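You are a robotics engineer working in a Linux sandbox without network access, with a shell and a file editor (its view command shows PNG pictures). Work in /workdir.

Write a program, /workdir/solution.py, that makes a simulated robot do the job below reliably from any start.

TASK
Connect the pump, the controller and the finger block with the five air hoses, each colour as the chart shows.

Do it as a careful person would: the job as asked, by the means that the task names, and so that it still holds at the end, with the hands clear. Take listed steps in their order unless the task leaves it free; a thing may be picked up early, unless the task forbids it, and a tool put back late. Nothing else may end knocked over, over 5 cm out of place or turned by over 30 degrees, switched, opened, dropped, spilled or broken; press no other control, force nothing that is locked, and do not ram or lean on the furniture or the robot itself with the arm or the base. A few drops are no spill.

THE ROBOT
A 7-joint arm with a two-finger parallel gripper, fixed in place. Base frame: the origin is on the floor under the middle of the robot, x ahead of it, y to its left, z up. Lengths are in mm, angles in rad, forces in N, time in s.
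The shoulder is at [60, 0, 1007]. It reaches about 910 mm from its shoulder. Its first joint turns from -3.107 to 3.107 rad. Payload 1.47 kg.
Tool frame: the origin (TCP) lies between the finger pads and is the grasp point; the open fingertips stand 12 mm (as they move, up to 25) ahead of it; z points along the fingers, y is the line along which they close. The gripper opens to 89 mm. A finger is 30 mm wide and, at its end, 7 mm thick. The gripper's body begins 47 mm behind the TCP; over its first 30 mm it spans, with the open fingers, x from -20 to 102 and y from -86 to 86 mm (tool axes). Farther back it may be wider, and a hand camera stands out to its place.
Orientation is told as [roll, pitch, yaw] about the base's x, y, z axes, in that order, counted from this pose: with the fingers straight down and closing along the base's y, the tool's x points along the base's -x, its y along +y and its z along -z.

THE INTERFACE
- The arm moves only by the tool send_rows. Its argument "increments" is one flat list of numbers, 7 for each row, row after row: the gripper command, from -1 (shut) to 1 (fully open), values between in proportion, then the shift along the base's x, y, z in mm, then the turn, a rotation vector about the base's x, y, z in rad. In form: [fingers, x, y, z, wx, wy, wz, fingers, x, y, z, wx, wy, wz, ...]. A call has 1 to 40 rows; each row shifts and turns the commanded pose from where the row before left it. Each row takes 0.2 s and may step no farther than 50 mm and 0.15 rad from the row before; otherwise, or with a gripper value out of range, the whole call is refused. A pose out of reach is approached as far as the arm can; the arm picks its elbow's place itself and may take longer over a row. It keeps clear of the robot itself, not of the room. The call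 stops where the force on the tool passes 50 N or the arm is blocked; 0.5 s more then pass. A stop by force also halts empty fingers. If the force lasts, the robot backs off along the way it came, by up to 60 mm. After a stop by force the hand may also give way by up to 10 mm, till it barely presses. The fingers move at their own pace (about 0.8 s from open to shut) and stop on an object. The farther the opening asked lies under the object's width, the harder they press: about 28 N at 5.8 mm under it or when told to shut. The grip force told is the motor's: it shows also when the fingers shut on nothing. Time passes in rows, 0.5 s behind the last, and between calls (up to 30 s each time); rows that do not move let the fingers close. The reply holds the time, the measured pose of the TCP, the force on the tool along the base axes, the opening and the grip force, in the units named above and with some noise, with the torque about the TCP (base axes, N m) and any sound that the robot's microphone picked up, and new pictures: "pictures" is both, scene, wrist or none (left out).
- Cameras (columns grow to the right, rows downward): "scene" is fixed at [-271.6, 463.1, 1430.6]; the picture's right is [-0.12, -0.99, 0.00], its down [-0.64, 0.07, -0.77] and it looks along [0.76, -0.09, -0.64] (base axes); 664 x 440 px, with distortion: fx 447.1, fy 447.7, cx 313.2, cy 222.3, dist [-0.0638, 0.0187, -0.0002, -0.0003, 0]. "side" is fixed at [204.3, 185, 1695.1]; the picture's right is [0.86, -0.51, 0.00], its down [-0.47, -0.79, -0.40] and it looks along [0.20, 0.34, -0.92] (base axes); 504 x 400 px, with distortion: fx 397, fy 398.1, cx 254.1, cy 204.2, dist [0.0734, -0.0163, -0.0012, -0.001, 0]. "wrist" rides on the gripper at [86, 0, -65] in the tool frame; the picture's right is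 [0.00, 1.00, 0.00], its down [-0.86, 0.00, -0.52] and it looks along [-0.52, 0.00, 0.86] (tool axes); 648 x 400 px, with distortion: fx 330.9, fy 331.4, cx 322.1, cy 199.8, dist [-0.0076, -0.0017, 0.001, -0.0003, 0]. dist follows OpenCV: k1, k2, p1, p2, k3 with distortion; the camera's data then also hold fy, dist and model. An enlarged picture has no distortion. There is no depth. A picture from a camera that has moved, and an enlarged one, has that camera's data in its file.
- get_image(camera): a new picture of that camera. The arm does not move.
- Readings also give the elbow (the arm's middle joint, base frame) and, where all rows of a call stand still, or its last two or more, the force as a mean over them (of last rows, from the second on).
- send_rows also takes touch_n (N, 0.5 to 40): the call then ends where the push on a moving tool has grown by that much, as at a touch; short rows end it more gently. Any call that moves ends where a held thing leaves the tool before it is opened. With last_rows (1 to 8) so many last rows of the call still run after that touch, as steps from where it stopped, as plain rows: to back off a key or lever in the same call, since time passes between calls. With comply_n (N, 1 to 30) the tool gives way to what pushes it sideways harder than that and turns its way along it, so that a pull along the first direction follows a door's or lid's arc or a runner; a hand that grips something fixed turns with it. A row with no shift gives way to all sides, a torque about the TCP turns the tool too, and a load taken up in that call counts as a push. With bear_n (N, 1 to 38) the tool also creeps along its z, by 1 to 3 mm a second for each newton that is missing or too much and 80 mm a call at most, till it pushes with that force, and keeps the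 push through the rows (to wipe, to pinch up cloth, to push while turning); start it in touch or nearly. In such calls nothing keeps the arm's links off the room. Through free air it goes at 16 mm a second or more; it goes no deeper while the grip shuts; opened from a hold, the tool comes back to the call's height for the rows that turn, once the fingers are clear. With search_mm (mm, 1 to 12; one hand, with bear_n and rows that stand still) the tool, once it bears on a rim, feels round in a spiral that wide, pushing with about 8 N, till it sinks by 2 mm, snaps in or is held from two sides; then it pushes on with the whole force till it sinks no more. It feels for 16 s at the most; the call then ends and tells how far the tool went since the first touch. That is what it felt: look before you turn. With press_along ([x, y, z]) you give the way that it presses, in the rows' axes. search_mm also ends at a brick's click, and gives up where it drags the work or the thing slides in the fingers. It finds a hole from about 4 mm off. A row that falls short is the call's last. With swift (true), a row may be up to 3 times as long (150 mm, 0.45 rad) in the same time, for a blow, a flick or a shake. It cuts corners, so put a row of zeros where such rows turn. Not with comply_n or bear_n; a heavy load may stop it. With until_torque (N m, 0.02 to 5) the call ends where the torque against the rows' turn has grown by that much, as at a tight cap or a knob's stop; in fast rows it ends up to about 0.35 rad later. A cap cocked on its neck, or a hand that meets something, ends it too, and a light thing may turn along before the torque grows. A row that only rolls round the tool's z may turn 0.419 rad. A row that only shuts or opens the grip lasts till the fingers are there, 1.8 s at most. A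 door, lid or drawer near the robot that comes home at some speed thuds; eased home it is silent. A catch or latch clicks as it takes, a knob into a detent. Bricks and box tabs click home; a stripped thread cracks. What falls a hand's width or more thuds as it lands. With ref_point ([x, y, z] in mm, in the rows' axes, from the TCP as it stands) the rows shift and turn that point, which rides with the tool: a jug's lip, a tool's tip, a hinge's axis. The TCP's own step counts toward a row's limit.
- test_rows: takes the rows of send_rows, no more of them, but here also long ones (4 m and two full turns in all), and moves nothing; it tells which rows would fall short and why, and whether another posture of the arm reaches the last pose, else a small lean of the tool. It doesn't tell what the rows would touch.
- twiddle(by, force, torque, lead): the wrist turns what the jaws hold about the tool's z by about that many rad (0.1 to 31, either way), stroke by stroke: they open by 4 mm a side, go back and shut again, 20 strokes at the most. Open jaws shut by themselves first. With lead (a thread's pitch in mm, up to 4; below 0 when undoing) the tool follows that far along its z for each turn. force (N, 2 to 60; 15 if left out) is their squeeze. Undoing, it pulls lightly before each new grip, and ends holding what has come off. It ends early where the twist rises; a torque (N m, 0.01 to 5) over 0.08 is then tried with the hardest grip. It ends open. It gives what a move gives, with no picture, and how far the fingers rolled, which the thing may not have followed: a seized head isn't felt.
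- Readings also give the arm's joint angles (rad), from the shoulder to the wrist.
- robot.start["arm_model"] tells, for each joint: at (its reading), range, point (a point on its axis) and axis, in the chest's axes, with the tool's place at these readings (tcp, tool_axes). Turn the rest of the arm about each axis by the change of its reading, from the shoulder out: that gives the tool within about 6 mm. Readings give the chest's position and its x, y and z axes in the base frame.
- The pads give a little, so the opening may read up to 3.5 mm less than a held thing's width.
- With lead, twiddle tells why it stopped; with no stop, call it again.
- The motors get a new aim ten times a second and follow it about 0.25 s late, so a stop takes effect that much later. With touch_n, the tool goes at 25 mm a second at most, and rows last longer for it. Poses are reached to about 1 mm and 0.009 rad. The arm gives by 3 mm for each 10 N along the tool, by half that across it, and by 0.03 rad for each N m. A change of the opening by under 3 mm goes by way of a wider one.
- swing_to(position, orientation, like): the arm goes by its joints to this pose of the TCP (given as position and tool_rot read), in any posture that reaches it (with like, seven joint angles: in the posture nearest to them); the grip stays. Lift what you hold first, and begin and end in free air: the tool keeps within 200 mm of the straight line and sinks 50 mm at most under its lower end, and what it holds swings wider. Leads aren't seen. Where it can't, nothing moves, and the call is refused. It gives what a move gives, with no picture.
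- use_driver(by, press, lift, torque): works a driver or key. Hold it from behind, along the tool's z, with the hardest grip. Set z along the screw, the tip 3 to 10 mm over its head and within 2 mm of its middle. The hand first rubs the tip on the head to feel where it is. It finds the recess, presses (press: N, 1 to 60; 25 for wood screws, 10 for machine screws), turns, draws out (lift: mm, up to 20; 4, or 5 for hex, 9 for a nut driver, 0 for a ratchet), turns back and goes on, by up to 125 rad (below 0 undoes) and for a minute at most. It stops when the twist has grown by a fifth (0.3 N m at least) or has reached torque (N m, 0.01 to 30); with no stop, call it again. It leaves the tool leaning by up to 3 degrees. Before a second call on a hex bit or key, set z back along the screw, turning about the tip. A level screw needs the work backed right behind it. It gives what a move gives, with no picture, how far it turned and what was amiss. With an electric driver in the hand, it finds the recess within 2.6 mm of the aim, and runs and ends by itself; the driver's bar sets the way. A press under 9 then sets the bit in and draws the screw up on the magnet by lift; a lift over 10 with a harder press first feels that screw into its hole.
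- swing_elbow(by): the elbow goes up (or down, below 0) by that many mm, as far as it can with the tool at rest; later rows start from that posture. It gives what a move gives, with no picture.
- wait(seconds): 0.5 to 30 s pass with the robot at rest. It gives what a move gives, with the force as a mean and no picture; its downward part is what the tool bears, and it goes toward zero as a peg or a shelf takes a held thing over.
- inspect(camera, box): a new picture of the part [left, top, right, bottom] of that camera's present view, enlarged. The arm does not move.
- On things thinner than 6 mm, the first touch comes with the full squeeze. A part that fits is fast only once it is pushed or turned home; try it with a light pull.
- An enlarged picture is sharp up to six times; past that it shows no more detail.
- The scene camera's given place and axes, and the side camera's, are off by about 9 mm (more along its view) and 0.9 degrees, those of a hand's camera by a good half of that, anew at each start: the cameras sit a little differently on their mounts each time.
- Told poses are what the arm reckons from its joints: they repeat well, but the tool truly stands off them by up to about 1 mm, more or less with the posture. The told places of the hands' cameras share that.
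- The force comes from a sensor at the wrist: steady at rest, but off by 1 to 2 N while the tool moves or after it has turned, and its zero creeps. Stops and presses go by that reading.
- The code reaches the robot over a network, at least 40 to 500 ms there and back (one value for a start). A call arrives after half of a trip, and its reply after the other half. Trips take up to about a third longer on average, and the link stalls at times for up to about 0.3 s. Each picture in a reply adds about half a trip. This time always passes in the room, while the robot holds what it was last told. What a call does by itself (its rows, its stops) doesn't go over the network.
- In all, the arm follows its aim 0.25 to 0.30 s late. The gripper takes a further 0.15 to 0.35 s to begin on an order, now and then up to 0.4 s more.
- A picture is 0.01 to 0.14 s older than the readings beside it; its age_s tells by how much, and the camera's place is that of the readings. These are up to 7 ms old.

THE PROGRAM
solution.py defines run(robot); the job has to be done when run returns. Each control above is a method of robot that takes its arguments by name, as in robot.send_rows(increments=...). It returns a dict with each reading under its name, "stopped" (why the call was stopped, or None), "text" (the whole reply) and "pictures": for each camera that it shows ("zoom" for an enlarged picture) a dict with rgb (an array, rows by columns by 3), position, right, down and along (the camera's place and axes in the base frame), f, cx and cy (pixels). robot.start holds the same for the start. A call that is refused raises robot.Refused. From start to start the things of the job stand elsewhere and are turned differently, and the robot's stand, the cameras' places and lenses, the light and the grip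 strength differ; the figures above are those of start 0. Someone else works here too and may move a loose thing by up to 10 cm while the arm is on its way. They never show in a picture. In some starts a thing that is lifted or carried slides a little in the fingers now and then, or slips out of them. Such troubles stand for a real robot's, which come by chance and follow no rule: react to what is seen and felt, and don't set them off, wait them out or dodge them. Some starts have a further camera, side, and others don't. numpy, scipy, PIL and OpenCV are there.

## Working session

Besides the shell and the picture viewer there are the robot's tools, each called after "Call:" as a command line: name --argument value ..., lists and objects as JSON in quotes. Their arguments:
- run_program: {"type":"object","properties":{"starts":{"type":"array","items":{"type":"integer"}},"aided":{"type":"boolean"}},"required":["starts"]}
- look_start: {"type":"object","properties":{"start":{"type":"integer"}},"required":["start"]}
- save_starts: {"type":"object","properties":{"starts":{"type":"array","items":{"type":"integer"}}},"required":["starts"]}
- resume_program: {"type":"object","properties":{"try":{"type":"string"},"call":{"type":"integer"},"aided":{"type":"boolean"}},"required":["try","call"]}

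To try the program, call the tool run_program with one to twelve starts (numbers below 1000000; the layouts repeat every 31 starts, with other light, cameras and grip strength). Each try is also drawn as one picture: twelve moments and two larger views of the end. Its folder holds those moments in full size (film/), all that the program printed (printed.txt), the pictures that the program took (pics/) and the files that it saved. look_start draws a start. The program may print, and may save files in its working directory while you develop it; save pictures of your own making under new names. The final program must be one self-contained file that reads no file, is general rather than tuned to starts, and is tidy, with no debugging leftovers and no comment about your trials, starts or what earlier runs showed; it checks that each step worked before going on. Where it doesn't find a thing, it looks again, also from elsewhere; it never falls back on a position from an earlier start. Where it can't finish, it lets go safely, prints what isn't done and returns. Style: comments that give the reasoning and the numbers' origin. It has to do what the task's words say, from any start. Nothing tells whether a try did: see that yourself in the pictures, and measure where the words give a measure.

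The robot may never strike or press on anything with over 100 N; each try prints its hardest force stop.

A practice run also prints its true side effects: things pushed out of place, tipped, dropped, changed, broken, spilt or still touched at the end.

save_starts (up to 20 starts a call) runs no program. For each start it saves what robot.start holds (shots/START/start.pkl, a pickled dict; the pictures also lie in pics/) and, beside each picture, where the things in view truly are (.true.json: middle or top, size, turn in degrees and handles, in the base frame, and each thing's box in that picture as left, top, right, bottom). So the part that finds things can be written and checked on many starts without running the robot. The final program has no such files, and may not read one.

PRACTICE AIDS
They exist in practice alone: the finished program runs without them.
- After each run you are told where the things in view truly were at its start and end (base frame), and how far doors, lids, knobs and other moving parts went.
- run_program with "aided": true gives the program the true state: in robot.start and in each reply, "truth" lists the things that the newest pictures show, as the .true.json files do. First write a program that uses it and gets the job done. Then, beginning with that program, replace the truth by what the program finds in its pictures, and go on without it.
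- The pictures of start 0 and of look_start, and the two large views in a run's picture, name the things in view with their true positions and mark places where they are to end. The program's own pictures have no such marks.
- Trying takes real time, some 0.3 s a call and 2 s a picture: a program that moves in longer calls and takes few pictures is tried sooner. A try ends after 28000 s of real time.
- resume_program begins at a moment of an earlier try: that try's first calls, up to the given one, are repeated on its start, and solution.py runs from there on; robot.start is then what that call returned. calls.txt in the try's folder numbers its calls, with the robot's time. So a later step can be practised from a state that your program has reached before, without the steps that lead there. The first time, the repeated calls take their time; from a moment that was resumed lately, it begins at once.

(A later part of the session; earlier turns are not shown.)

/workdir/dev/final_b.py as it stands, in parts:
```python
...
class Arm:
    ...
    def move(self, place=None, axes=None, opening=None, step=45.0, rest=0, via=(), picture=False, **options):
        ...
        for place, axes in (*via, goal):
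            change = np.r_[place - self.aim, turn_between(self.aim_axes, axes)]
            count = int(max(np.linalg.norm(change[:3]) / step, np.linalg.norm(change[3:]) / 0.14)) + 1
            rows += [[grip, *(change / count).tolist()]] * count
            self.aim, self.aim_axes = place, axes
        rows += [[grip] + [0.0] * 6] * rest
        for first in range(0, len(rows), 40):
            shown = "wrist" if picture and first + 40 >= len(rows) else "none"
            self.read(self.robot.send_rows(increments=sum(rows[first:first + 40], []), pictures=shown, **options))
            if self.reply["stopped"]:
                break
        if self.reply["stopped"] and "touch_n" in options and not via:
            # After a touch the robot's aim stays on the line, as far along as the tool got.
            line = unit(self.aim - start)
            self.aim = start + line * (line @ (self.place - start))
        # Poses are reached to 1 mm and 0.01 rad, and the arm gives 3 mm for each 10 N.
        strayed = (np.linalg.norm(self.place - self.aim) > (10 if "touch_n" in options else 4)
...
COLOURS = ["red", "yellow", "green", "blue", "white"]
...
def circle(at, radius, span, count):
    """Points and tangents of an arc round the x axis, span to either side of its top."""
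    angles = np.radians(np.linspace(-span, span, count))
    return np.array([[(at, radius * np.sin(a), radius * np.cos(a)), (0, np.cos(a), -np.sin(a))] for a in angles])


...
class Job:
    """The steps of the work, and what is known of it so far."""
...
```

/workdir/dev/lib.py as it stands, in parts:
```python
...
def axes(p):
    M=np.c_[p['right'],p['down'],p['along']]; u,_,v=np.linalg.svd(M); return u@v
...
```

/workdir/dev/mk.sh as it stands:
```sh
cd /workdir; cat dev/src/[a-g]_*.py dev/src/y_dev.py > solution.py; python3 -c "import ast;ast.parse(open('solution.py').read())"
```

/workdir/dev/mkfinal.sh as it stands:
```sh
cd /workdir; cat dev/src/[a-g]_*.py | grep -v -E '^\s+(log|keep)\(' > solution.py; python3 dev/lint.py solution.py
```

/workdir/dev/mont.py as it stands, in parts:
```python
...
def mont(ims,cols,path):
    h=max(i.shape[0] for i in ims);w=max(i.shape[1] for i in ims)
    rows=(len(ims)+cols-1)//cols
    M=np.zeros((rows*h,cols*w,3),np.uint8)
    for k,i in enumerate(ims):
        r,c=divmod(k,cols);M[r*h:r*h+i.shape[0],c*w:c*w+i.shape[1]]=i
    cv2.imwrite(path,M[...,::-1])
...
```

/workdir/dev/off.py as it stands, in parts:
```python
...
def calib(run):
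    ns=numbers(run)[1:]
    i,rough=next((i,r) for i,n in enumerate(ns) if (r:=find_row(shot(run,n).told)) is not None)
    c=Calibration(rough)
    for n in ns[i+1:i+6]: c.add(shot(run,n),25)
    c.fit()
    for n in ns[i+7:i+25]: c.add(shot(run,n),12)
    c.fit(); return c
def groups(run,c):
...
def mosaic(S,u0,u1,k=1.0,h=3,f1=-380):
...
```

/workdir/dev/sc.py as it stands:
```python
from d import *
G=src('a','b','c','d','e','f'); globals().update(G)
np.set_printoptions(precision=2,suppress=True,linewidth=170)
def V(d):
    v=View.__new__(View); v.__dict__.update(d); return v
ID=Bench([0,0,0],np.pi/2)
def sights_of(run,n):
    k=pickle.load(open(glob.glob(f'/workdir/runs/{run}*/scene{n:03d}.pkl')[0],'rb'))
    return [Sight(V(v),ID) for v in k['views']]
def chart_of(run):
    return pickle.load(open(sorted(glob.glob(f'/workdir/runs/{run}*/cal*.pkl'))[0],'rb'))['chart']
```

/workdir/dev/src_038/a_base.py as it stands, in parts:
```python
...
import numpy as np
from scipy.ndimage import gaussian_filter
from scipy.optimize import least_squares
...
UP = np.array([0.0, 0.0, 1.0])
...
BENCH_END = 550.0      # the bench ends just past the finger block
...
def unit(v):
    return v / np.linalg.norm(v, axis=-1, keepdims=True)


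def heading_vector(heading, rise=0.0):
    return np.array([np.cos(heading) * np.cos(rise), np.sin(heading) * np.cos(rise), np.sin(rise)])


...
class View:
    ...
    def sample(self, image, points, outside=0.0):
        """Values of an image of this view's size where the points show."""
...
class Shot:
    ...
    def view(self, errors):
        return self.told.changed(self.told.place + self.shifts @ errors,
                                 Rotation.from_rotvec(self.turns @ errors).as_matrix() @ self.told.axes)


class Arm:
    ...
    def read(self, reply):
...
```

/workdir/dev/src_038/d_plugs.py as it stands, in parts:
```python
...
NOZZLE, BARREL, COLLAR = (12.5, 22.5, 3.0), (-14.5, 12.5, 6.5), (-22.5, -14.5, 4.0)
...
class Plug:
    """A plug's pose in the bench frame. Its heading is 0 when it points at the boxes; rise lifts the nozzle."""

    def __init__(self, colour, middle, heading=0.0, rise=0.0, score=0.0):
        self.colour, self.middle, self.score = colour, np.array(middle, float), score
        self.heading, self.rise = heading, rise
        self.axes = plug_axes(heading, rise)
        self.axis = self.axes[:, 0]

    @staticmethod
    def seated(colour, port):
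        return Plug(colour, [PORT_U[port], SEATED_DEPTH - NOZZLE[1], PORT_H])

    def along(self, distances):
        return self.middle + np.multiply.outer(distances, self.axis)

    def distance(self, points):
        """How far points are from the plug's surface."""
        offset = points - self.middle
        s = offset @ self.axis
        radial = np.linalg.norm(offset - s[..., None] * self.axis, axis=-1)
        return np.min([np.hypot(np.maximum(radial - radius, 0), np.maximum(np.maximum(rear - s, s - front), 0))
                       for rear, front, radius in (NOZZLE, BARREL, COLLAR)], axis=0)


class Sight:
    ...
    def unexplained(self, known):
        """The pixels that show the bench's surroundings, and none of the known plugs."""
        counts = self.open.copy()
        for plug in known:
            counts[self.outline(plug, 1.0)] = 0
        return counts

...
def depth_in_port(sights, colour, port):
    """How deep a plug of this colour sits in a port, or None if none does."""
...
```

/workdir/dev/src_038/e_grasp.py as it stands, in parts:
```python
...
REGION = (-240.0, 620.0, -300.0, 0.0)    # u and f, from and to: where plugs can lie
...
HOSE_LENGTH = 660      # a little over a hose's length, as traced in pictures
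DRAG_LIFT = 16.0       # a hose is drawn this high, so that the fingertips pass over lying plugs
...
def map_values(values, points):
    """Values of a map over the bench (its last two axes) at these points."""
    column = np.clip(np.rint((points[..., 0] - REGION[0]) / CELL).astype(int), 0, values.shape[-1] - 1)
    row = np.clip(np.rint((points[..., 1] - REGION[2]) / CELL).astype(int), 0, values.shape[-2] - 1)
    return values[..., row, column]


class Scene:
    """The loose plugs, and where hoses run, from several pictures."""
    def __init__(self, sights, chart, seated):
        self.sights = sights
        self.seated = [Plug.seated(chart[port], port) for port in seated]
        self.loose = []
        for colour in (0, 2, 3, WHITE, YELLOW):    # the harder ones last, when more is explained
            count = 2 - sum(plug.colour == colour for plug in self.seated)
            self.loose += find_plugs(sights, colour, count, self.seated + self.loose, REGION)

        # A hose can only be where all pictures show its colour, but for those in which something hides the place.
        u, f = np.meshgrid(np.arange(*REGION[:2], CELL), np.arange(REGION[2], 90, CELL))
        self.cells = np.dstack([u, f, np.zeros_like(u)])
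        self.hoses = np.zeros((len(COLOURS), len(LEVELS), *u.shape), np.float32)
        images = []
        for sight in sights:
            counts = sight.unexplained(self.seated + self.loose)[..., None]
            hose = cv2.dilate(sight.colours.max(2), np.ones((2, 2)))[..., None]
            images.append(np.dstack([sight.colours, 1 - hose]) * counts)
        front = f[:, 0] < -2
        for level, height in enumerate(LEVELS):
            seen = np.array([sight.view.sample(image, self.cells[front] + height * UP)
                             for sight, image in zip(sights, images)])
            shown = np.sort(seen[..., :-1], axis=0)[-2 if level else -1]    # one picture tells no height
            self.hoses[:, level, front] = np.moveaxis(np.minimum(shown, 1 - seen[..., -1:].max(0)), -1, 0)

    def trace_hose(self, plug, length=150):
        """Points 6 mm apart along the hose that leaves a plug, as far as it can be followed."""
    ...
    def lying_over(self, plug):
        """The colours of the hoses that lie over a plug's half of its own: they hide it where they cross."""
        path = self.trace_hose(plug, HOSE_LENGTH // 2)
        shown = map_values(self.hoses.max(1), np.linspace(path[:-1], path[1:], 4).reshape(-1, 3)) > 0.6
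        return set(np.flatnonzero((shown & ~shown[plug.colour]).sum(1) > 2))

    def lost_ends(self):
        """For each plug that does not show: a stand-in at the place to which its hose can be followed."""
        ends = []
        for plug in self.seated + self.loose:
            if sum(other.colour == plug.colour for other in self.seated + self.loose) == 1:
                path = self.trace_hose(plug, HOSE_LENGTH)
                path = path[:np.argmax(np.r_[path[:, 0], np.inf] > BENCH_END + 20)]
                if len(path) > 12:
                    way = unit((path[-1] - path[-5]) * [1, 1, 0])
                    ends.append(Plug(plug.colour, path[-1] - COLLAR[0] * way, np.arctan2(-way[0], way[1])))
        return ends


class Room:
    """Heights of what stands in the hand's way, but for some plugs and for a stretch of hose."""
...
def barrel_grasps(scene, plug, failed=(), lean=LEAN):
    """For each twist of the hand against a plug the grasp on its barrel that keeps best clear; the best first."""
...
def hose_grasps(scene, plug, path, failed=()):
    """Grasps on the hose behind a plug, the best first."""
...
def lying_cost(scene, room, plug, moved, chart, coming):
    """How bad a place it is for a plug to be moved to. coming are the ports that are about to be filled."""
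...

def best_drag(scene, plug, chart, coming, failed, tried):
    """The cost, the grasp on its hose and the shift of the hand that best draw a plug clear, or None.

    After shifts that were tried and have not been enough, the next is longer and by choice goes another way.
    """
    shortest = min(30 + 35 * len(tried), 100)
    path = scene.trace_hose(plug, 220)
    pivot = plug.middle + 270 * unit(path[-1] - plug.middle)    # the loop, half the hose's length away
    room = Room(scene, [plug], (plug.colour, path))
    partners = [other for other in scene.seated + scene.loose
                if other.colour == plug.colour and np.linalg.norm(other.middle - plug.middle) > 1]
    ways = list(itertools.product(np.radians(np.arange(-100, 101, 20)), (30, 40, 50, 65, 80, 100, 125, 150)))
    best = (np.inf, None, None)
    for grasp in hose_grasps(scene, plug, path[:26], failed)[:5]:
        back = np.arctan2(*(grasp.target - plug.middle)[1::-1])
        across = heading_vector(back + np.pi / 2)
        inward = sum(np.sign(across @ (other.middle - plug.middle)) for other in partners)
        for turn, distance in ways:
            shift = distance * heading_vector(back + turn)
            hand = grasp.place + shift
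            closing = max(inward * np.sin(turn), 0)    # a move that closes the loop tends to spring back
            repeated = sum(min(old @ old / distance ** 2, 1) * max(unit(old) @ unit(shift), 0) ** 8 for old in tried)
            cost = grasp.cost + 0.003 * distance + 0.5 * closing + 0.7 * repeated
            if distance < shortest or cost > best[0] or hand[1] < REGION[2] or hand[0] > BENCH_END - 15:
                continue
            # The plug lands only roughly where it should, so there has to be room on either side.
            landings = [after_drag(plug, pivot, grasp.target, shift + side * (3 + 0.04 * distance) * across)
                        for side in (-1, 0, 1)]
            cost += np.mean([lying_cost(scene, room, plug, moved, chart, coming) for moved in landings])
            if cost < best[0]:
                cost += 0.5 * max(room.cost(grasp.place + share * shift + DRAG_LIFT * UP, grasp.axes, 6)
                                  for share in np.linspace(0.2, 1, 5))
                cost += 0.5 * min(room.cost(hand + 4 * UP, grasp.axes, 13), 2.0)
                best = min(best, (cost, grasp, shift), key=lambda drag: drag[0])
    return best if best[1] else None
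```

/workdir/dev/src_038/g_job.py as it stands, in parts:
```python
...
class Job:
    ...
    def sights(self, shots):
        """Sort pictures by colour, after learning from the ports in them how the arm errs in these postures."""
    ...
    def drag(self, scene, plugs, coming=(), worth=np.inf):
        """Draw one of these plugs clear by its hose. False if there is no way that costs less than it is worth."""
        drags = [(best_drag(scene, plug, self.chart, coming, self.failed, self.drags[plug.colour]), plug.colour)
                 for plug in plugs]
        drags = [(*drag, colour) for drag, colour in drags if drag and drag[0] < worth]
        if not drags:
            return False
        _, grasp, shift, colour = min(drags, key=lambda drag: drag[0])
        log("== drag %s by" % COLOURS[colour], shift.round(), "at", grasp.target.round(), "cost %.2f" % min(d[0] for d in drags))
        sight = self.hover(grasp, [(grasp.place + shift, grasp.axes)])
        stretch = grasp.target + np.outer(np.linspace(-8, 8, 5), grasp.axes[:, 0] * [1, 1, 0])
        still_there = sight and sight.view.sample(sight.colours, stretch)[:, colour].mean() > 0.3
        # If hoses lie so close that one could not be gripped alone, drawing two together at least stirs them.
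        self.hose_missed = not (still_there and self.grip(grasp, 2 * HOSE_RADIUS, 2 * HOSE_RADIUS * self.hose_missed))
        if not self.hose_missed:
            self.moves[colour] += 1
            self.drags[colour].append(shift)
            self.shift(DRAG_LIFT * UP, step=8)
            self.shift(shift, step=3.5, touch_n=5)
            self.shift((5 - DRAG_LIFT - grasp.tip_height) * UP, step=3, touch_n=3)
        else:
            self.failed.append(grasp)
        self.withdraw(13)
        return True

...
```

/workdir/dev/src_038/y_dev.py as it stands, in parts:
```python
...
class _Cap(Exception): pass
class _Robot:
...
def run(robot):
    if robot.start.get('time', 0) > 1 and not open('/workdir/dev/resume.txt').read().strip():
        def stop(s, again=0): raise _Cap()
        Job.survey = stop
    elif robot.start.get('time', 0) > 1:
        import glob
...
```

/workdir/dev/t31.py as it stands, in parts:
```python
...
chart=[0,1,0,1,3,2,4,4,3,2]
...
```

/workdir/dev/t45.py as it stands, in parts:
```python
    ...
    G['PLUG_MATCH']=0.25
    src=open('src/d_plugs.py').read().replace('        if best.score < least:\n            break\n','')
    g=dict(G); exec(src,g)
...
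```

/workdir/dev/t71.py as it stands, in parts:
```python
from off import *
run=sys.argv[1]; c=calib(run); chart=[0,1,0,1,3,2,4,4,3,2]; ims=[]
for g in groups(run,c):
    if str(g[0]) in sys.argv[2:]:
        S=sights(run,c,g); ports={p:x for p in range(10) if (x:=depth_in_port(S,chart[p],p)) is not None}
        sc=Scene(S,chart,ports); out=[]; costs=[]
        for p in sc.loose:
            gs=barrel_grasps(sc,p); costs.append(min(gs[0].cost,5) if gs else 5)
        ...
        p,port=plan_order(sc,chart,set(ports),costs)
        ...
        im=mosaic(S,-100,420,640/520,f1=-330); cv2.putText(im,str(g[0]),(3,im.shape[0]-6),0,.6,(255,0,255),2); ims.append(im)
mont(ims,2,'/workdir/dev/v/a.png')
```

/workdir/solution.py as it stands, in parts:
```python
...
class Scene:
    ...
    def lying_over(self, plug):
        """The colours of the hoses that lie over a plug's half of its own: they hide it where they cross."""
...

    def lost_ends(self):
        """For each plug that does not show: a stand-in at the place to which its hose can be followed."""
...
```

```bash
cd /workdir/dev/src; cat > /tmp/ed.py <<'E'
def edit(name,*pairs):
    s=open(name).read()
    for a,b in pairs:
        assert s.count(a)==1,(s.count(a),a)
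        s=s.replace(a,b)
    open(name,'w').write(s)
E
python3 - <<'E'
exec(open('/tmp/ed.py').read())
edit("e_grasp.py",
('''        path = self.trace_hose(plug, HOSE_LENGTH // 2)
        shown = map_values(self.hoses.max(1), np.linspace(path[:-1], path[1:], 4).reshape(-1, 3)) > 0.6
        return set(np.flatnonzero((shown & ~shown[plug.colour]).sum(1) > 2))
''','''        path, over = self.trace_hose(plug, HOSE_LENGTH // 2), set()
        if len(path) < 3:
            return over
        points = np.linspace(path[:-1], path[1:], 6, endpoint=False, axis=1).reshape(-1, 3)    # 1 mm apart
        across = np.repeat(unit(np.cross(np.diff(path, axis=0), UP)), 6, axis=0)
        band = points + np.multiply.outer([0, -3, -1.5, 1.5, 3], across)    # the trace may be 3 mm beside the hose
        for sight, counts in zip(self.sights, self.unexplained):
            shown = sight.view.sample(sight.colours, band) * sight.view.sample(counts, band)[..., None]
            own = shown[..., plug.colour].max(0) > 0.4
            gaps = binary_closing(own, np.ones(21)) & ~own    # a slanting crossing hides up to 20 mm
            over |= set(np.flatnonzero((shown[0, gaps] > 0.6).sum(0) > 2))
        return over
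'''),
('''        images = []
        for sight in sights:
            counts = sight.unexplained(self.seated + self.loose)[..., None]
            hose = cv2.dilate(sight.colours.max(2), np.ones((2, 2)))[..., None]
            images.append(np.dstack([sight.colours, 1 - hose]) * counts)
''','''        self.unexplained = [sight.unexplained(self.seated + self.loose) for sight in sights]
        images = [np.dstack([sight.colours, 1 - cv2.dilate(sight.colours.max(2), np.ones((2, 2)))]) * counts[..., None]
                  for sight, counts in zip(sights, self.unexplained)]
'''),
('''def best_drag(scene, plug, chart, coming, failed, tried):
    """The cost, the grasp on its hose and the shift of the hand that best draw a plug clear, or None.
''','''def repeating(shift, tried):
    """The cost of a shift for being like those that were tried and have not been enough."""
    return 0.7 * sum(min(old @ old / (shift @ shift), 1) * max(unit(old) @ unit(shift), 0) ** 8 for old in tried)


def way_cost(room, grasp, shift):
    """How much is in the way of a hand that draws a hose so far and lets it go."""
    hand = grasp.place + shift
    if hand[1] < REGION[2] or hand[0] > BENCH_END - 15:
        return np.inf
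    return 0.5 * (max(room.cost(grasp.place + share * shift + DRAG_LIFT * UP, grasp.axes, 6)
                      for share in np.linspace(0.2, 1, 5)) + min(room.cost(hand + 4 * UP, grasp.axes, 13), 2.0))


def best_pull(scene, plug, chart, coming, failed, tried):
    """As best_drag, but with a grip far along the hose. The plug then follows in the hose's track."""
    path = scene.trace_hose(plug, 2 * HOSE_LENGTH // 3)
    room = Room(scene, [plug], (plug.colour, path))
    track = [Plug.ending(plug.colour, path[i], path[i + 4]) for i in range(len(path) - 4)]
    # Each mm that it gets away from the boxes is a gain, even if a further pull is needed.
    landing = [lying_cost(scene, room, plug, moved, chart, coming) + 0.006 * moved.middle[1] for moved in track]
    best = (np.inf, None, None)
    for grasp in hose_grasps(scene, plug, path[22:], failed)[:5]:
        back = np.arctan2(*grasp.axes[1::-1, 0])
        for turn, distance in itertools.product(np.radians(np.arange(-45, 46, 15)), range(60, 201, 20)):
            shift = distance * heading_vector(back + turn)
            follows = min(round((distance * np.cos(turn) - 30) / 6), len(track) - 3)    # 30 mm straighten the hose
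            cost = (1.5 + grasp.cost + 0.003 * distance + 0.5 * abs(turn) + repeating(shift, tried)
                    + np.mean(landing[follows - 2:follows + 3]))
            if cost < best[0]:
                best = min(best, (cost + way_cost(room, grasp, shift), grasp, shift), key=lambda drag: drag[0])
    return best


def best_drag(scene, plug, chart, coming, failed, tried):
    """The cost, the grasp on its hose and the shift of the hand that best draw a plug clear.
'''),
('''            hand = grasp.place + shift
            closing = max(inward * np.sin(turn), 0)    # a move that closes the loop tends to spring back
            repeated = sum(min(old @ old / distance ** 2, 1) * max(unit(old) @ unit(shift), 0) ** 8 for old in tried)
            cost = grasp.cost + 0.003 * distance + 0.5 * closing + 0.7 * repeated
            if distance < shortest or cost > best[0] or hand[1] < REGION[2] or hand[0] > BENCH_END - 15:
''','''            closing = max(inward * np.sin(turn), 0)    # a move that closes the loop tends to spring back
            cost = grasp.cost + 0.003 * distance + 0.5 * closing + repeating(shift, tried)
            if distance < shortest or cost > best[0]:
'''),
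('''                cost += 0.5 * max(room.cost(grasp.place + share * shift + DRAG_LIFT * UP, grasp.axes, 6)
                                  for share in np.linspace(0.2, 1, 5))
                cost += 0.5 * min(room.cost(hand + 4 * UP, grasp.axes, 13), 2.0)
                best = min(best, (cost, grasp, shift), key=lambda drag: drag[0])
    return best if best[1] else None
''','''                best = min(best, (cost + way_cost(room, grasp, shift), grasp, shift), key=lambda drag: drag[0])
    if best[0] > 3:    # near the plug its hose is hard to get at too
        best = min(best, best_pull(scene, plug, chart, coming, failed, tried), key=lambda drag: drag[0])
    return best
'''),
('''                    way = unit((path[-1] - path[-5]) * [1, 1, 0])
                    ends.append(Plug(plug.colour, path[-1] - COLLAR[0] * way, np.arctan2(-way[0], way[1])))
''','''                    ends.append(Plug.ending(plug.colour, path[-1], path[-5]))
'''))
edit("d_plugs.py",
('''    def along(self, distances):
''','''    @staticmethod
    def ending(colour, end, before):
        """The plug of a hose that runs from before to end."""
        way = unit((end - before) * [1, 1, 0])
        return Plug(colour, end - COLLAR[0] * way, np.arctan2(-way[0], way[1]))

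    def along(self, distances):
'''))
edit("a_base.py",("from scipy.ndimage import gaussian_filter","from scipy.ndimage import binary_closing, gaussian_filter"))
edit("g_job.py",
('''        drags = [(best_drag(scene, plug, self.chart, coming, self.failed, self.drags[plug.colour]), plug.colour)
                 for plug in plugs]
        drags = [(*drag, colour) for drag, colour in drags if drag and drag[0] < worth]
''','''        drags = [(*best_drag(scene, plug, self.chart, coming, self.failed, self.drags[plug.colour]), plug.colour)
                 for plug in plugs]
        drags = [drag for drag in drags if drag[0] < worth]
'''))
E
cd ..; cat > t73.py <<'E'
from off import *
import time
run=sys.argv[1]; c=calib(run); chart=[0,1,0,1,3,2,4,4,3,2]; ims=[]
for g in groups(run,c):
    if str(g[0]) in sys.argv[2:]:
        S=sights(run,c,g); ports={p:x for p in range(10) if (x:=depth_in_port(S,chart[p],p)) is not None}
        sc=Scene(S,chart,ports); im=mosaic(S,-100,420,640/520,f1=-330); k=640/520
        px=lambda p:(int((p[0]+100)*k),int((25-p[1])*k))
        for p in sc.loose:
            gs=barrel_grasps(sc,p)
            if gs and gs[0].cost<3: continue
            t=time.time(); d=best_drag(sc,p,chart,(),[],[]); q=best_pull(sc,p,chart,(),[],[])
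            for x in sc.trace_hose(p,440): cv2.circle(im,px(x),1,(0,0,0),-1)
            for n,e,col in (('drag',d,(255,255,255)),('pull',q,(255,0,255))):
                if e[1]:
                    print(g[0],COLOURS[p.colour],n,'%.2f'%e[0],'grasp %.2f'%e[1].cost,e[1].target.round(),e[2].round(),'%.1fs'%(time.time()-t)); cv2.arrowedLine(im,px(e[1].target),px(e[1].target+e[2]),col,1)
        cv2.putText(im,str(g[0]),(3,im.shape[0]-6),0,.6,(255,0,255),2); ims.append(im)
mont(ims,2,'/workdir/dev/v/a.png')
E
python3 t71.py 038_start212 92 128 147 168; python3 t73.py 038_start212 197 271 335 344 354 363
```

```text
92 
  red 160,-116,7 -34°: 0.73 over []
  red 122,-112,7 -5°: 0.47 over []
  green 181,-89,7 -5°: 0.68 over ['yellow']
  white 396,-26,7 -15°: 0.10 over ['green', 'blue']
  white 352,-22,7 -15°: 0.10 over ['green', 'blue']
  yellow 107,-41,6 22°: 0.10 over ['green']
  yellow 51,-69,6 27°: 0.11 over ['red'] 
  -> green [181. -89.   7.] C
128 
  red 155,-120,8 -39°: 0.91 over ['green']
  red 121,-114,7 -7°: 1.00 over ['green']
  green 76,-159,9 45°: 0.63 over ['yellow']
  white 396,-27,7 -15°: 0.10 over ['blue']
  white 351,-21,7 -15°: 0.10 over ['blue']
  yellow 106,-41,6 22°: 0.11 over []
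  yellow 50,-69,6 28°: 0.10 over ['red', 'green'] 
  -> yellow [ 50. -69.   6.] VAC
147 
  red 155,-119,8 -39°: 0.92 over ['green']
  red 121,-114,7 -6°: 0.49 over ['green']
  green -49,-167,7 63°: 0.10 over ['yellow']
  white 396,-26,7 -15°: 0.10 over ['blue']
  white 351,-21,7 -14°: 0.10 over ['blue']
  yellow 50,-69,6 28°: 0.10 over ['red', 'green']
  yellow 106,-42,6 21°: 0.10 over [] 
  -> yellow [ 50. -69.   6.] VAC
168 
  red 155,-105,8 -42°: 0.58 over ['green']
  red 117,-87,7 -10°: 0.41 over ['green']
  green -46,-159,9 71°: 0.10 over ['yellow']
  white 395,-26,7 -15°: 0.10 over ['blue']
  white 351,-21,7 -15°: 0.11 over ['blue']
  yellow 105,-24,6 23°: 0.10 over ['red', 'green'] 
  -> yellow [105. -24.   6.] V
197 yellow drag 4.52 grasp 0.87 [143. -96.  14.] [-200.   11.    0.] 3.9s
197 yellow pull 4.52 grasp 0.87 [143. -96.  14.] [-200.   11.    0.] 3.9s
271 yellow drag 3.77 grasp 0.49 [ 239. -140.   25.] [-173.  -49.    0.] 3.6s
271 yellow pull 3.77 grasp 0.49 [ 239. -140.   25.] [-173.  -49.    0.] 3.6s
335 yellow drag 3.77 grasp 0.50 [ 224. -160.   14.] [-155.  -91.    0.] 3.1s
335 yellow pull 3.77 grasp 0.50 [ 224. -160.   14.] [-155.  -91.    0.] 3.1s
344 yellow drag 3.95 grasp 0.44 [ 223. -160.   14.] [-159. -122.    0.] 3.1s
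344 yellow pull 3.95 grasp 0.44 [ 223. -160.   14.] [-159. -122.    0.] 3.1s
354 yellow drag 3.71 grasp 0.44 [ 226. -161.   19.] [-161.  -81.    0.] 3.3s
354 yellow pull 3.71 grasp 0.44 [ 226. -161.   19.] [-161.  -81.    0.] 3.3s
363 yellow drag 3.73 grasp 0.44 [ 224. -160.   14.] [-157.  -87.    0.] 3.5s
363 yellow pull 3.73 grasp 0.44 [ 224. -160.   14.] [-157.  -87.    0.] 3.5s
```

View /workdir/dev/v/a.png

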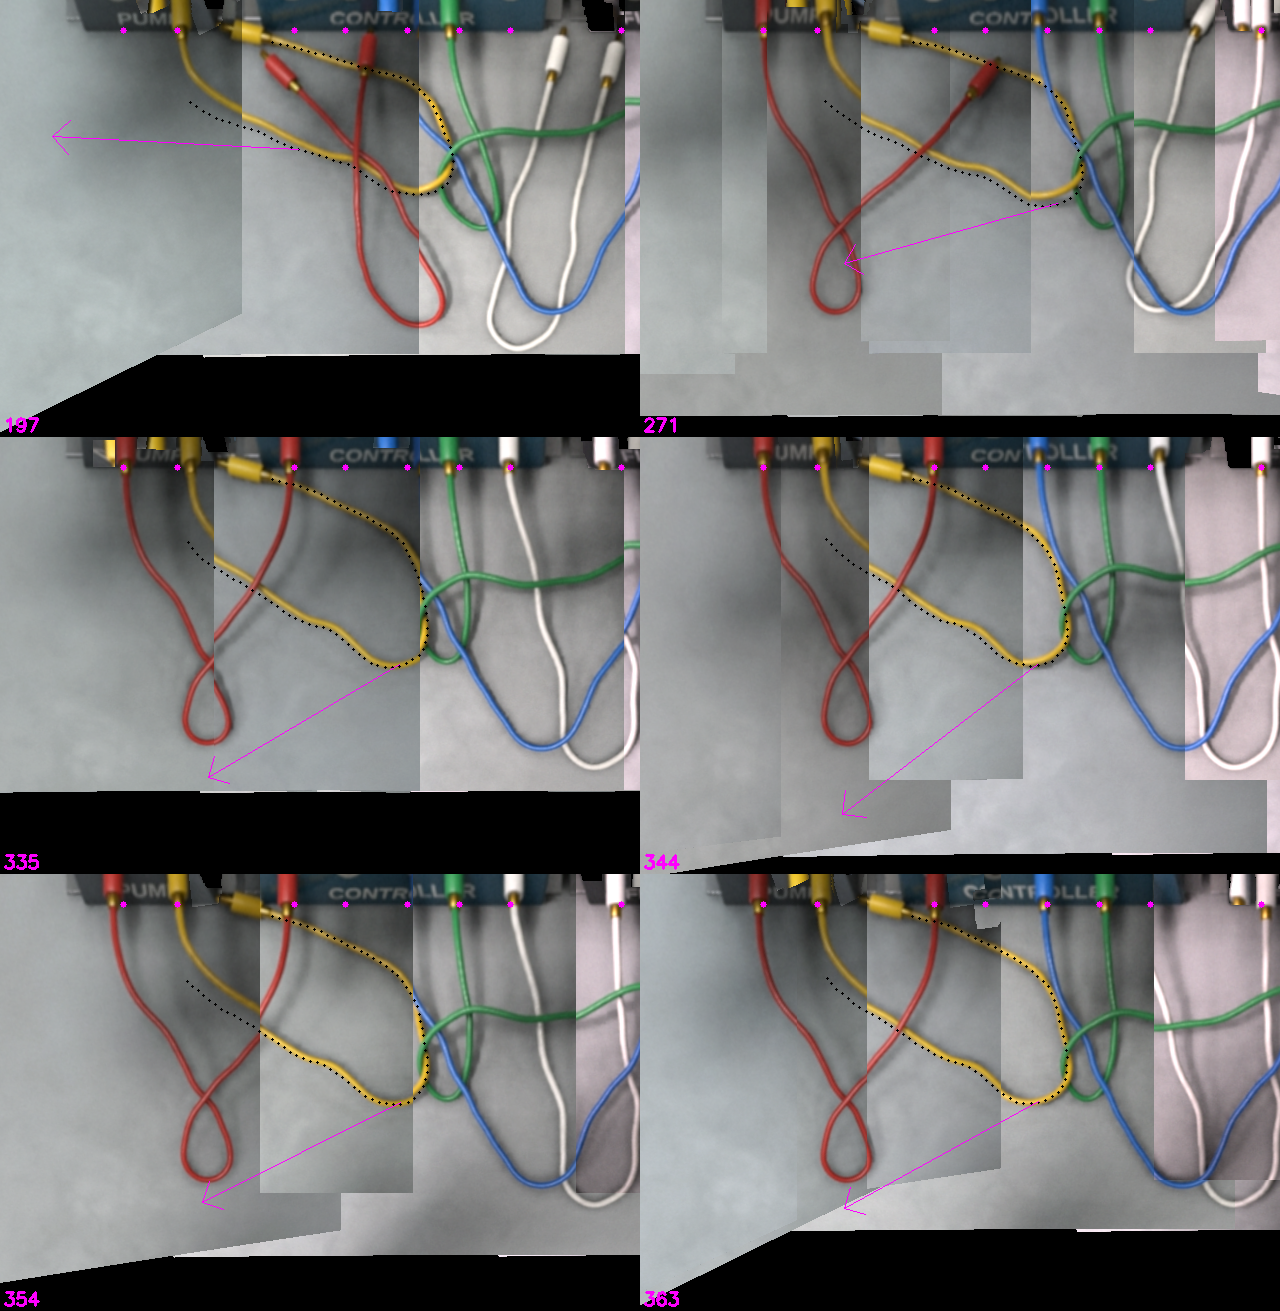

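```bash
cd /workdir/dev/src; python3 - <<'E'
exec(open('/tmp/ed.py').read())
edit("e_grasp.py",
('''    path = scene.trace_hose(plug, 2 * HOSE_LENGTH // 3)
    room = Room(scene, [plug], (plug.colour, path))
''','''    path, best = scene.trace_hose(plug, 2 * HOSE_LENGTH // 3), (np.inf, None, None)
    if len(path) < 28:    # it cannot be followed past where best_drag grips
        return best
    room = Room(scene, [plug], (plug.colour, path))
'''),
('''moved in track]
    best = (np.inf, None, None)
''','''moved in track]
'''))
edit("y_dev.py",
('''        def stop(s, again=0): raise _Cap()
        Job.survey = stop
''','''        chart0 = Job.find_chart
        def chart1(s): chart0(s); s.clicked = set(eval(open('/workdir/dev/clicked.txt').read()))
        Job.find_chart = chart1
'''))
E
cd /workdir; : > dev/resume.txt; echo "[0,1,2,4,5,6,7,8,9]" > dev/clicked.txt; echo 2400 > dev/cap.txt; sh dev/mk.sh; cat runs/038_start212/pics/335_wrist.json | head -c 600; echo; sed -n 280,325p runs/038_start212/calls.txt | tr '\n' ';' | sed 's/send_rows/r/g'
```

```text
{"position": [169.5, 568.2, 1030.4], "right": [-0.7044, 0.7098, 0.004], "down": [0.6687, 0.6616, 0.3395], "along": [0.2383, 0.2418, -0.9406], "f": 330.9, "cx": 322.1, "cy": 199.8, "fy": 331.4, "dist": [-0.0076, -0.0017, 0.001, -0.0003, 0], "model": "radial", "age_s": 0.041}
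280 741.2 s r;281 741.4 s inspect;282 743.5 s r;283 744.8 s r;284 746.1 s r;285 749.0 s r;286 751.6 s r;287 753.5 s r;288 754.4 s r;289 756.0 s r;290 757.5 s r;291 759.5 s r;292 761.5 s r;293 763.3 s r;294 765.9 s r;295 776.4 s swing_to;296 778.1 s r;297 779.8 s r;298 781.1 s r;299 783.6 s r;300 786.2 s r;301 788.1 s r;302 789.9 s r;303 791.8 s r;304 793.0 s r;305 801.2 s r;306 803.5 s r;307 804.6 s r;308 806.7 s r;309 808.2 s r;310 810.0 s r;311 811.9 s r;312 813.7 s r;313 815.5 s r;314 822.8 s r;315 825.0 s r;316 826.1 s r;317 828.6 s r;318 831.2 s r;319 833.0 s r;320 834.9 s r;321 837.5 s r;322 838.8 s r;323 846.0 s r;324 847.7 s r;325 848.8 s r;
```

Call:
resume_program --try "038_start212" --call 289

```text
start 212: the program ran to its end; ended at 820 s after 24 calls; force stops 0; side effects: none; picture: runs/039_start212/film.png
truly, at the start (base frame, mm): red air hose middle [214.0, 482.0, 746.0]; red hose plug middle [327.0, 539.0, 747.0], turned 124.0 degrees; red hose plug middle [351.0, 504.0, 748.0], turned 95.0 degrees; yellow air hose middle [289.0, 484.0, 744.0]; yellow hose plug middle [309.0, 623.0, 746.0], turned -18.0 degrees; yellow hose plug middle [366.0, 598.0, 746.0], turned -21.0 degrees; blue air hose middle [499.0, 221.0, 743.0]; blue hose plug middle [577.0, 335.0, 746.0], turned -44.0 degrees; blue hose plug middle [610.0, 302.0, 746.0], turned -44.0 degrees; green air hose middle [302.0, 388.0, 744.0]; green hose plug middle [392.0, 477.0, 747.0], turned -58.0 degrees; green hose plug middle [419.0, 470.0, 746.0], turned -49.0 degrees; white air hose middle [464.0, 324.0, 743.0]; white hose plug middle [544.0, 435.0, 746.0], turned -45.0 degrees; white hose plug middle [576.0, 403.0, 746.0], turned -45.0 degrees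; finger core middle [10.0, 724.0, 767.0], turned -45.0 degrees
truly, at the end (base frame, mm): red air hose middle [275.0, 563.0, 769.0]; red hose plug middle [312.0, 697.0, 785.0], turned 135.0 degrees; red hose plug middle [410.0, 598.0, 785.0], turned 135.0 degrees; yellow air hose middle [374.0, 526.0, 758.0]; yellow hose plug middle [344.0, 665.0, 785.0], turned -43.0 degrees; yellow hose plug middle [388.0, 633.0, 746.0], turned 30.0 degrees; blue air hose middle [464.0, 370.0, 762.0]; blue hose plug middle [475.0, 533.0, 785.0], turned -44.0 degrees; blue hose plug middle [628.0, 381.0, 785.0], turned -46.0 degrees; green air hose middle [486.0, 401.0, 771.0]; green hose plug middle [657.0, 351.0, 785.0], turned -48.0 degrees; green hose plug middle [505.0, 503.0, 785.0], turned -44.0 degrees; white air hose middle [486.0, 338.0, 761.0]; white hose plug middle [535.0, 474.0, 785.0], turned -45.0 degrees; white hose plug middle [598.0, 410.0, 785.0], turned -45.0 degrees
Not done: the row of ports was not found. Ports not connected: AIR, VAC, P, V, 1, 2, 3, A, B, C.
```

```bash
cd /workdir/dev/src; cp ../src_038/y_dev.py .; cd /workdir; : > dev/resume.txt; sh dev/mk.sh
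```

```text
(no output)
```

Call:
resume_program --try "038_start212" --call 1

```text
start 212: the program ran to its end; ended at 17 s after 7 calls; force stops 0; side effects: none; picture: runs/040_start212/film.png
truly, at the start (base frame, mm): red air hose middle [214.0, 482.0, 746.0]; red hose plug middle [327.0, 539.0, 747.0], turned 124.0 degrees; red hose plug middle [351.0, 504.0, 748.0], turned 95.0 degrees; yellow air hose middle [289.0, 484.0, 744.0]; yellow hose plug middle [309.0, 623.0, 746.0], turned -18.0 degrees; yellow hose plug middle [366.0, 598.0, 746.0], turned -21.0 degrees; blue air hose middle [499.0, 221.0, 743.0]; blue hose plug middle [577.0, 335.0, 746.0], turned -44.0 degrees; blue hose plug middle [610.0, 302.0, 746.0], turned -44.0 degrees; green air hose middle [302.0, 388.0, 744.0]; green hose plug middle [392.0, 477.0, 747.0], turned -58.0 degrees; green hose plug middle [419.0, 470.0, 746.0], turned -49.0 degrees; white air hose middle [464.0, 324.0, 743.0]; white hose plug middle [544.0, 435.0, 746.0], turned -45.0 degrees; white hose plug middle [576.0, 403.0, 746.0], turned -45.0 degrees; finger core middle [10.0, 724.0, 767.0], turned -45.0 degrees
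truly, at the end (base frame, mm): red air hose middle [214.0, 482.0, 746.0]; red hose plug middle [327.0, 539.0, 747.0], turned 124.0 degrees; red hose plug middle [351.0, 504.0, 748.0], turned 95.0 degrees; yellow air hose middle [289.0, 484.0, 744.0]; yellow hose plug middle [309.0, 623.0, 746.0], turned -18.0 degrees; yellow hose plug middle [366.0, 598.0, 746.0], turned -21.0 degrees; blue air hose middle [499.0, 221.0, 743.0]; blue hose plug middle [577.0, 335.0, 746.0], turned -44.0 degrees; blue hose plug middle [610.0, 302.0, 746.0], turned -44.0 degrees; green air hose middle [302.0, 388.0, 744.0]; green hose plug middle [392.0, 477.0, 747.0], turned -58.0 degrees; green hose plug middle [419.0, 470.0, 746.0], turned -49.0 degrees; white air hose middle [464.0, 324.0, 743.0]; white hose plug middle [544.0, 435.0, 746.0], turned -45.0 degrees; white hose plug middle [576.0, 403.0, 746.0], turned -45.0 degrees; hose chart middle [625.0, 687.0, 956.0], turned -52.0 degrees
dev cap
```

```bash
cd /workdir; ls runs/040_start212; echo runs/040_start212 > dev/resume.txt; echo 1500 > dev/cap.txt
```

```text
cal007.pkl
calls.txt
film
film.png
log.txt
pics
printed.txt
replies.txt
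solution.py
```

Call:
resume_program --try "038_start212" --call 289

```text
start 212: the program ran to its end; ended at 926 s after 78 calls; force stops 0; side effects: none; picture: runs/041_start212/film.png
truly, at the start (base frame, mm): red air hose middle [214.0, 482.0, 746.0]; red hose plug middle [327.0, 539.0, 747.0], turned 124.0 degrees; red hose plug middle [351.0, 504.0, 748.0], turned 95.0 degrees; yellow air hose middle [289.0, 484.0, 744.0]; yellow hose plug middle [309.0, 623.0, 746.0], turned -18.0 degrees; yellow hose plug middle [366.0, 598.0, 746.0], turned -21.0 degrees; blue air hose middle [499.0, 221.0, 743.0]; blue hose plug middle [577.0, 335.0, 746.0], turned -44.0 degrees; blue hose plug middle [610.0, 302.0, 746.0], turned -44.0 degrees; green air hose middle [302.0, 388.0, 744.0]; green hose plug middle [392.0, 477.0, 747.0], turned -58.0 degrees; green hose plug middle [419.0, 470.0, 746.0], turned -49.0 degrees; white air hose middle [464.0, 324.0, 743.0]; white hose plug middle [544.0, 435.0, 746.0], turned -45.0 degrees; white hose plug middle [576.0, 403.0, 746.0], turned -45.0 degrees; finger core middle [10.0, 724.0, 767.0], turned -45.0 degrees
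truly, at the end (base frame, mm): red air hose middle [274.0, 564.0, 769.0]; red hose plug middle [312.0, 697.0, 785.0], turned 135.0 degrees; red hose plug middle [410.0, 599.0, 785.0], turned 133.0 degrees; yellow air hose middle [295.0, 528.0, 763.0]; yellow hose plug middle [343.0, 665.0, 785.0], turned -45.0 degrees; yellow hose plug middle [440.0, 569.0, 785.0], turned -46.0 degrees; blue air hose middle [465.0, 368.0, 763.0]; blue hose plug middle [476.0, 533.0, 785.0], turned -44.0 degrees; blue hose plug middle [628.0, 381.0, 785.0], turned -46.0 degrees; green air hose middle [491.0, 390.0, 771.0]; green hose plug middle [657.0, 351.0, 785.0], turned -48.0 degrees; green hose plug middle [505.0, 503.0, 785.0], turned -44.0 degrees; white air hose middle [482.0, 340.0, 761.0]; white hose plug middle [535.0, 474.0, 785.0], turned -45.0 degrees; white hose plug middle [598.0, 410.0, 785.0], turned -45.0 degrees; hose chart middle [625.0, 687.0, 956.0], turned -52.0 degrees
All ten plugs are in their ports.
```

```bash
cd /workdir; cut -c1-200 runs/041_start212/log.txt
```

```text
[5 765 12] in ports AIR:12.0 VAC:10.0 P:13.0 1:12.0 2:12.5 3:12.0 A:12.0 B:12.5 C:13.0 
[5 765 12] y100,-4,77°:inf
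[5 765 17] == drag yellow by [-158.  -86.    0.] at [ 224. -160.   14.] cost 3.78
[8 782 28] down: touched False short 0.2 bite 7.0 [-0.8  0.2  0.2]
[9 784 30] width 4.0
[15 803 82] caught [  65. -244.  126.] [ 0.4  4.5 -1.6]
[23 819 104] in ports AIR:12.0 VAC:10.0 P:13.0 1:12.0 2:12.0 3:12.0 A:13.0 B:12.0 C:13.0 
[23 819 104] y288,-135,-62°:1.91
[23 819 105] == drag yellow by [-98.  20.   0.] at [ 247. -157.   10.] cost 0.96
[26 833 118] down: touched False short -0.2 bite 7.0 [-1.4  0.6 -0.2]
[27 835 121] width 4.0
[33 855 172] TEXT out of reach, approached as far as the arm can: row 7 (row 7: the arm is stretched; short by 32.0 mm and 0.14 rad)
[38 864 187] in ports AIR:12.5 VAC:11.5 P:13.0 1:11.0 2:13.0 3:12.0 A:12.5 B:13.0 C:13.0 
[38 864 187] y206,-53,-32°:0.10
[38 864 188] == yellow 206 -> V
[39 870 194] hover [0.7 1.1 0. ] 0.0 score 0.75 0.85
[41 877 200] down: touched True short 0.3 bite 5.5 [-0.1 -0.6  0.3]
[43 880 203] width 12.8
[45 883 213] held [ 1.16  0.87 -0.3 ] [-0.    -0.003 -0.013] 0.82 port [-0.27  0.    0.03] 0.86
[47 888 222] aligned [] level -0.20 touch [-0.3  3.1 -0.2] [ 1.3 -3.3  0.7]
[48 891 229] push: depth 11.1 [ 0.8 -1.1  0.3] ['snap'] True
[49 893 231] pull 3.9 N, back -0.1
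[56 904 248] in ports AIR:13.0 VAC:11.0 P:13.0 V:12.5 1:12.0 2:12.5 3:12.0 A:12.0 B:12.0 C:13.0 
[58 907 252] gap C [0.2 0.1 0.1] [ 1.83 -0.25  0.  ]
[60 909 255] gap B [-0.2 -0.  -0. ] [ 0.67 -0.15  0.  ]
[62 910 258] gap A [-0.2  0.1  0. ] [ 0.14 -0.42  0.  ]
[64 912 261] gap 3 [-0.2  0.1  0.1] [ 0.11 -0.66  0.  ]
[66 914 265] gap 2 [-0.1  0.1  0.1] [-0.76 -0.06  0.  ]
[68 916 268] gap 1 [-0.   0.2  0.1] [-0.38 -0.36  0.  ]
[70 918 271] gap V [0.  0.2 0.1] [ 0.75 -0.22  0.  ]
[72 920 274] gap P [-0.3  0.4  0.3] [ 0.94 -0.57  0.  ]
[73 921 276] TEXT out of reach, approached as far as the arm can: row 2 (row 2: the arm is stretched; short by 32.0 mm and 0.0 rad)
[74 921 277] gap VAC [ 0.1 -0.  -0.1] [-0.02 -0.54  0.  ]
[75 923 279] TEXT out of reach, approached as far as the arm can: row 1 (row 1: the arm is stretched; short by 33.0 mm and 0.0 rad)
[76 923 280] gap AIR [ 0.2  0.1 -0. ] [-0.46 -0.42  0.  ]
[78 926 283] end
```

View /workdir/runs/041_start212/film.png

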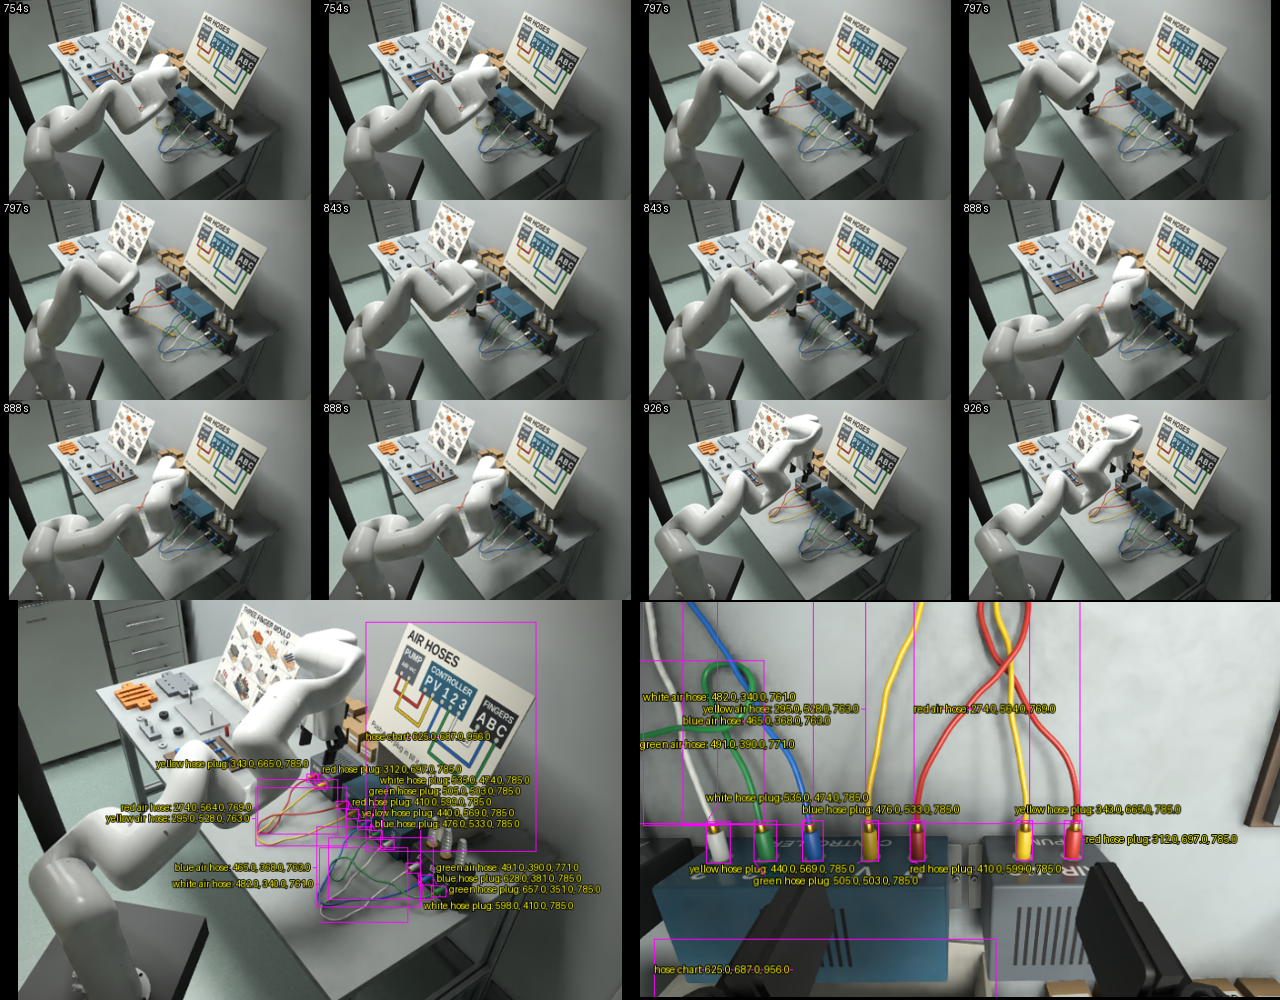

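```bash
cd /workdir/dev; nproc; cat > t74.py <<'E'
from off import *
run=sys.argv[1]; c=calib(run); chart=[0,1,0,1,3,2,4,4,3,2]; n=0; worst=0
import time
for g in groups(run,c)[::2][:7]:
    S=sights(run,c,g); ports={p:x for p in range(10) if (x:=depth_in_port(S,chart[p],p)) is not None}
    sc=Scene(S,chart,ports)
    for p in sc.loose: sc.lying_over(p)
    for p in sc.loose[:2]+sc.lost_ends():
        t=time.time(); best_pull(sc,p,chart,[3],[],[np.array([30.,-40,0])]); best_drag(sc,p,chart,(),[],[]); worst=max(worst,time.time()-t); n+=1
print(run,n,'ok, slowest %.1f s'%worst)
E
for r in 038_start190 038_start209 038_start203; do python3 t74.py $r & done; wait; cd ..; sh dev/mkfinal.sh; awk 'length>120' solution.py | wc -l; grep -n -E "open\(|log\(|keep\(|pickle|truth" solution.py; cp solution.py dev/final_c.py; rm -rf dev/src_042; cp -r dev/src dev/src_042
```

```text
2
038_start209 14 ok, slowest 3.5 s
038_start203 14 ok, slowest 2.8 s
038_start190 14 ok, slowest 3.9 s
unused top: []
unused attrs: set()
1739 lines
0
```

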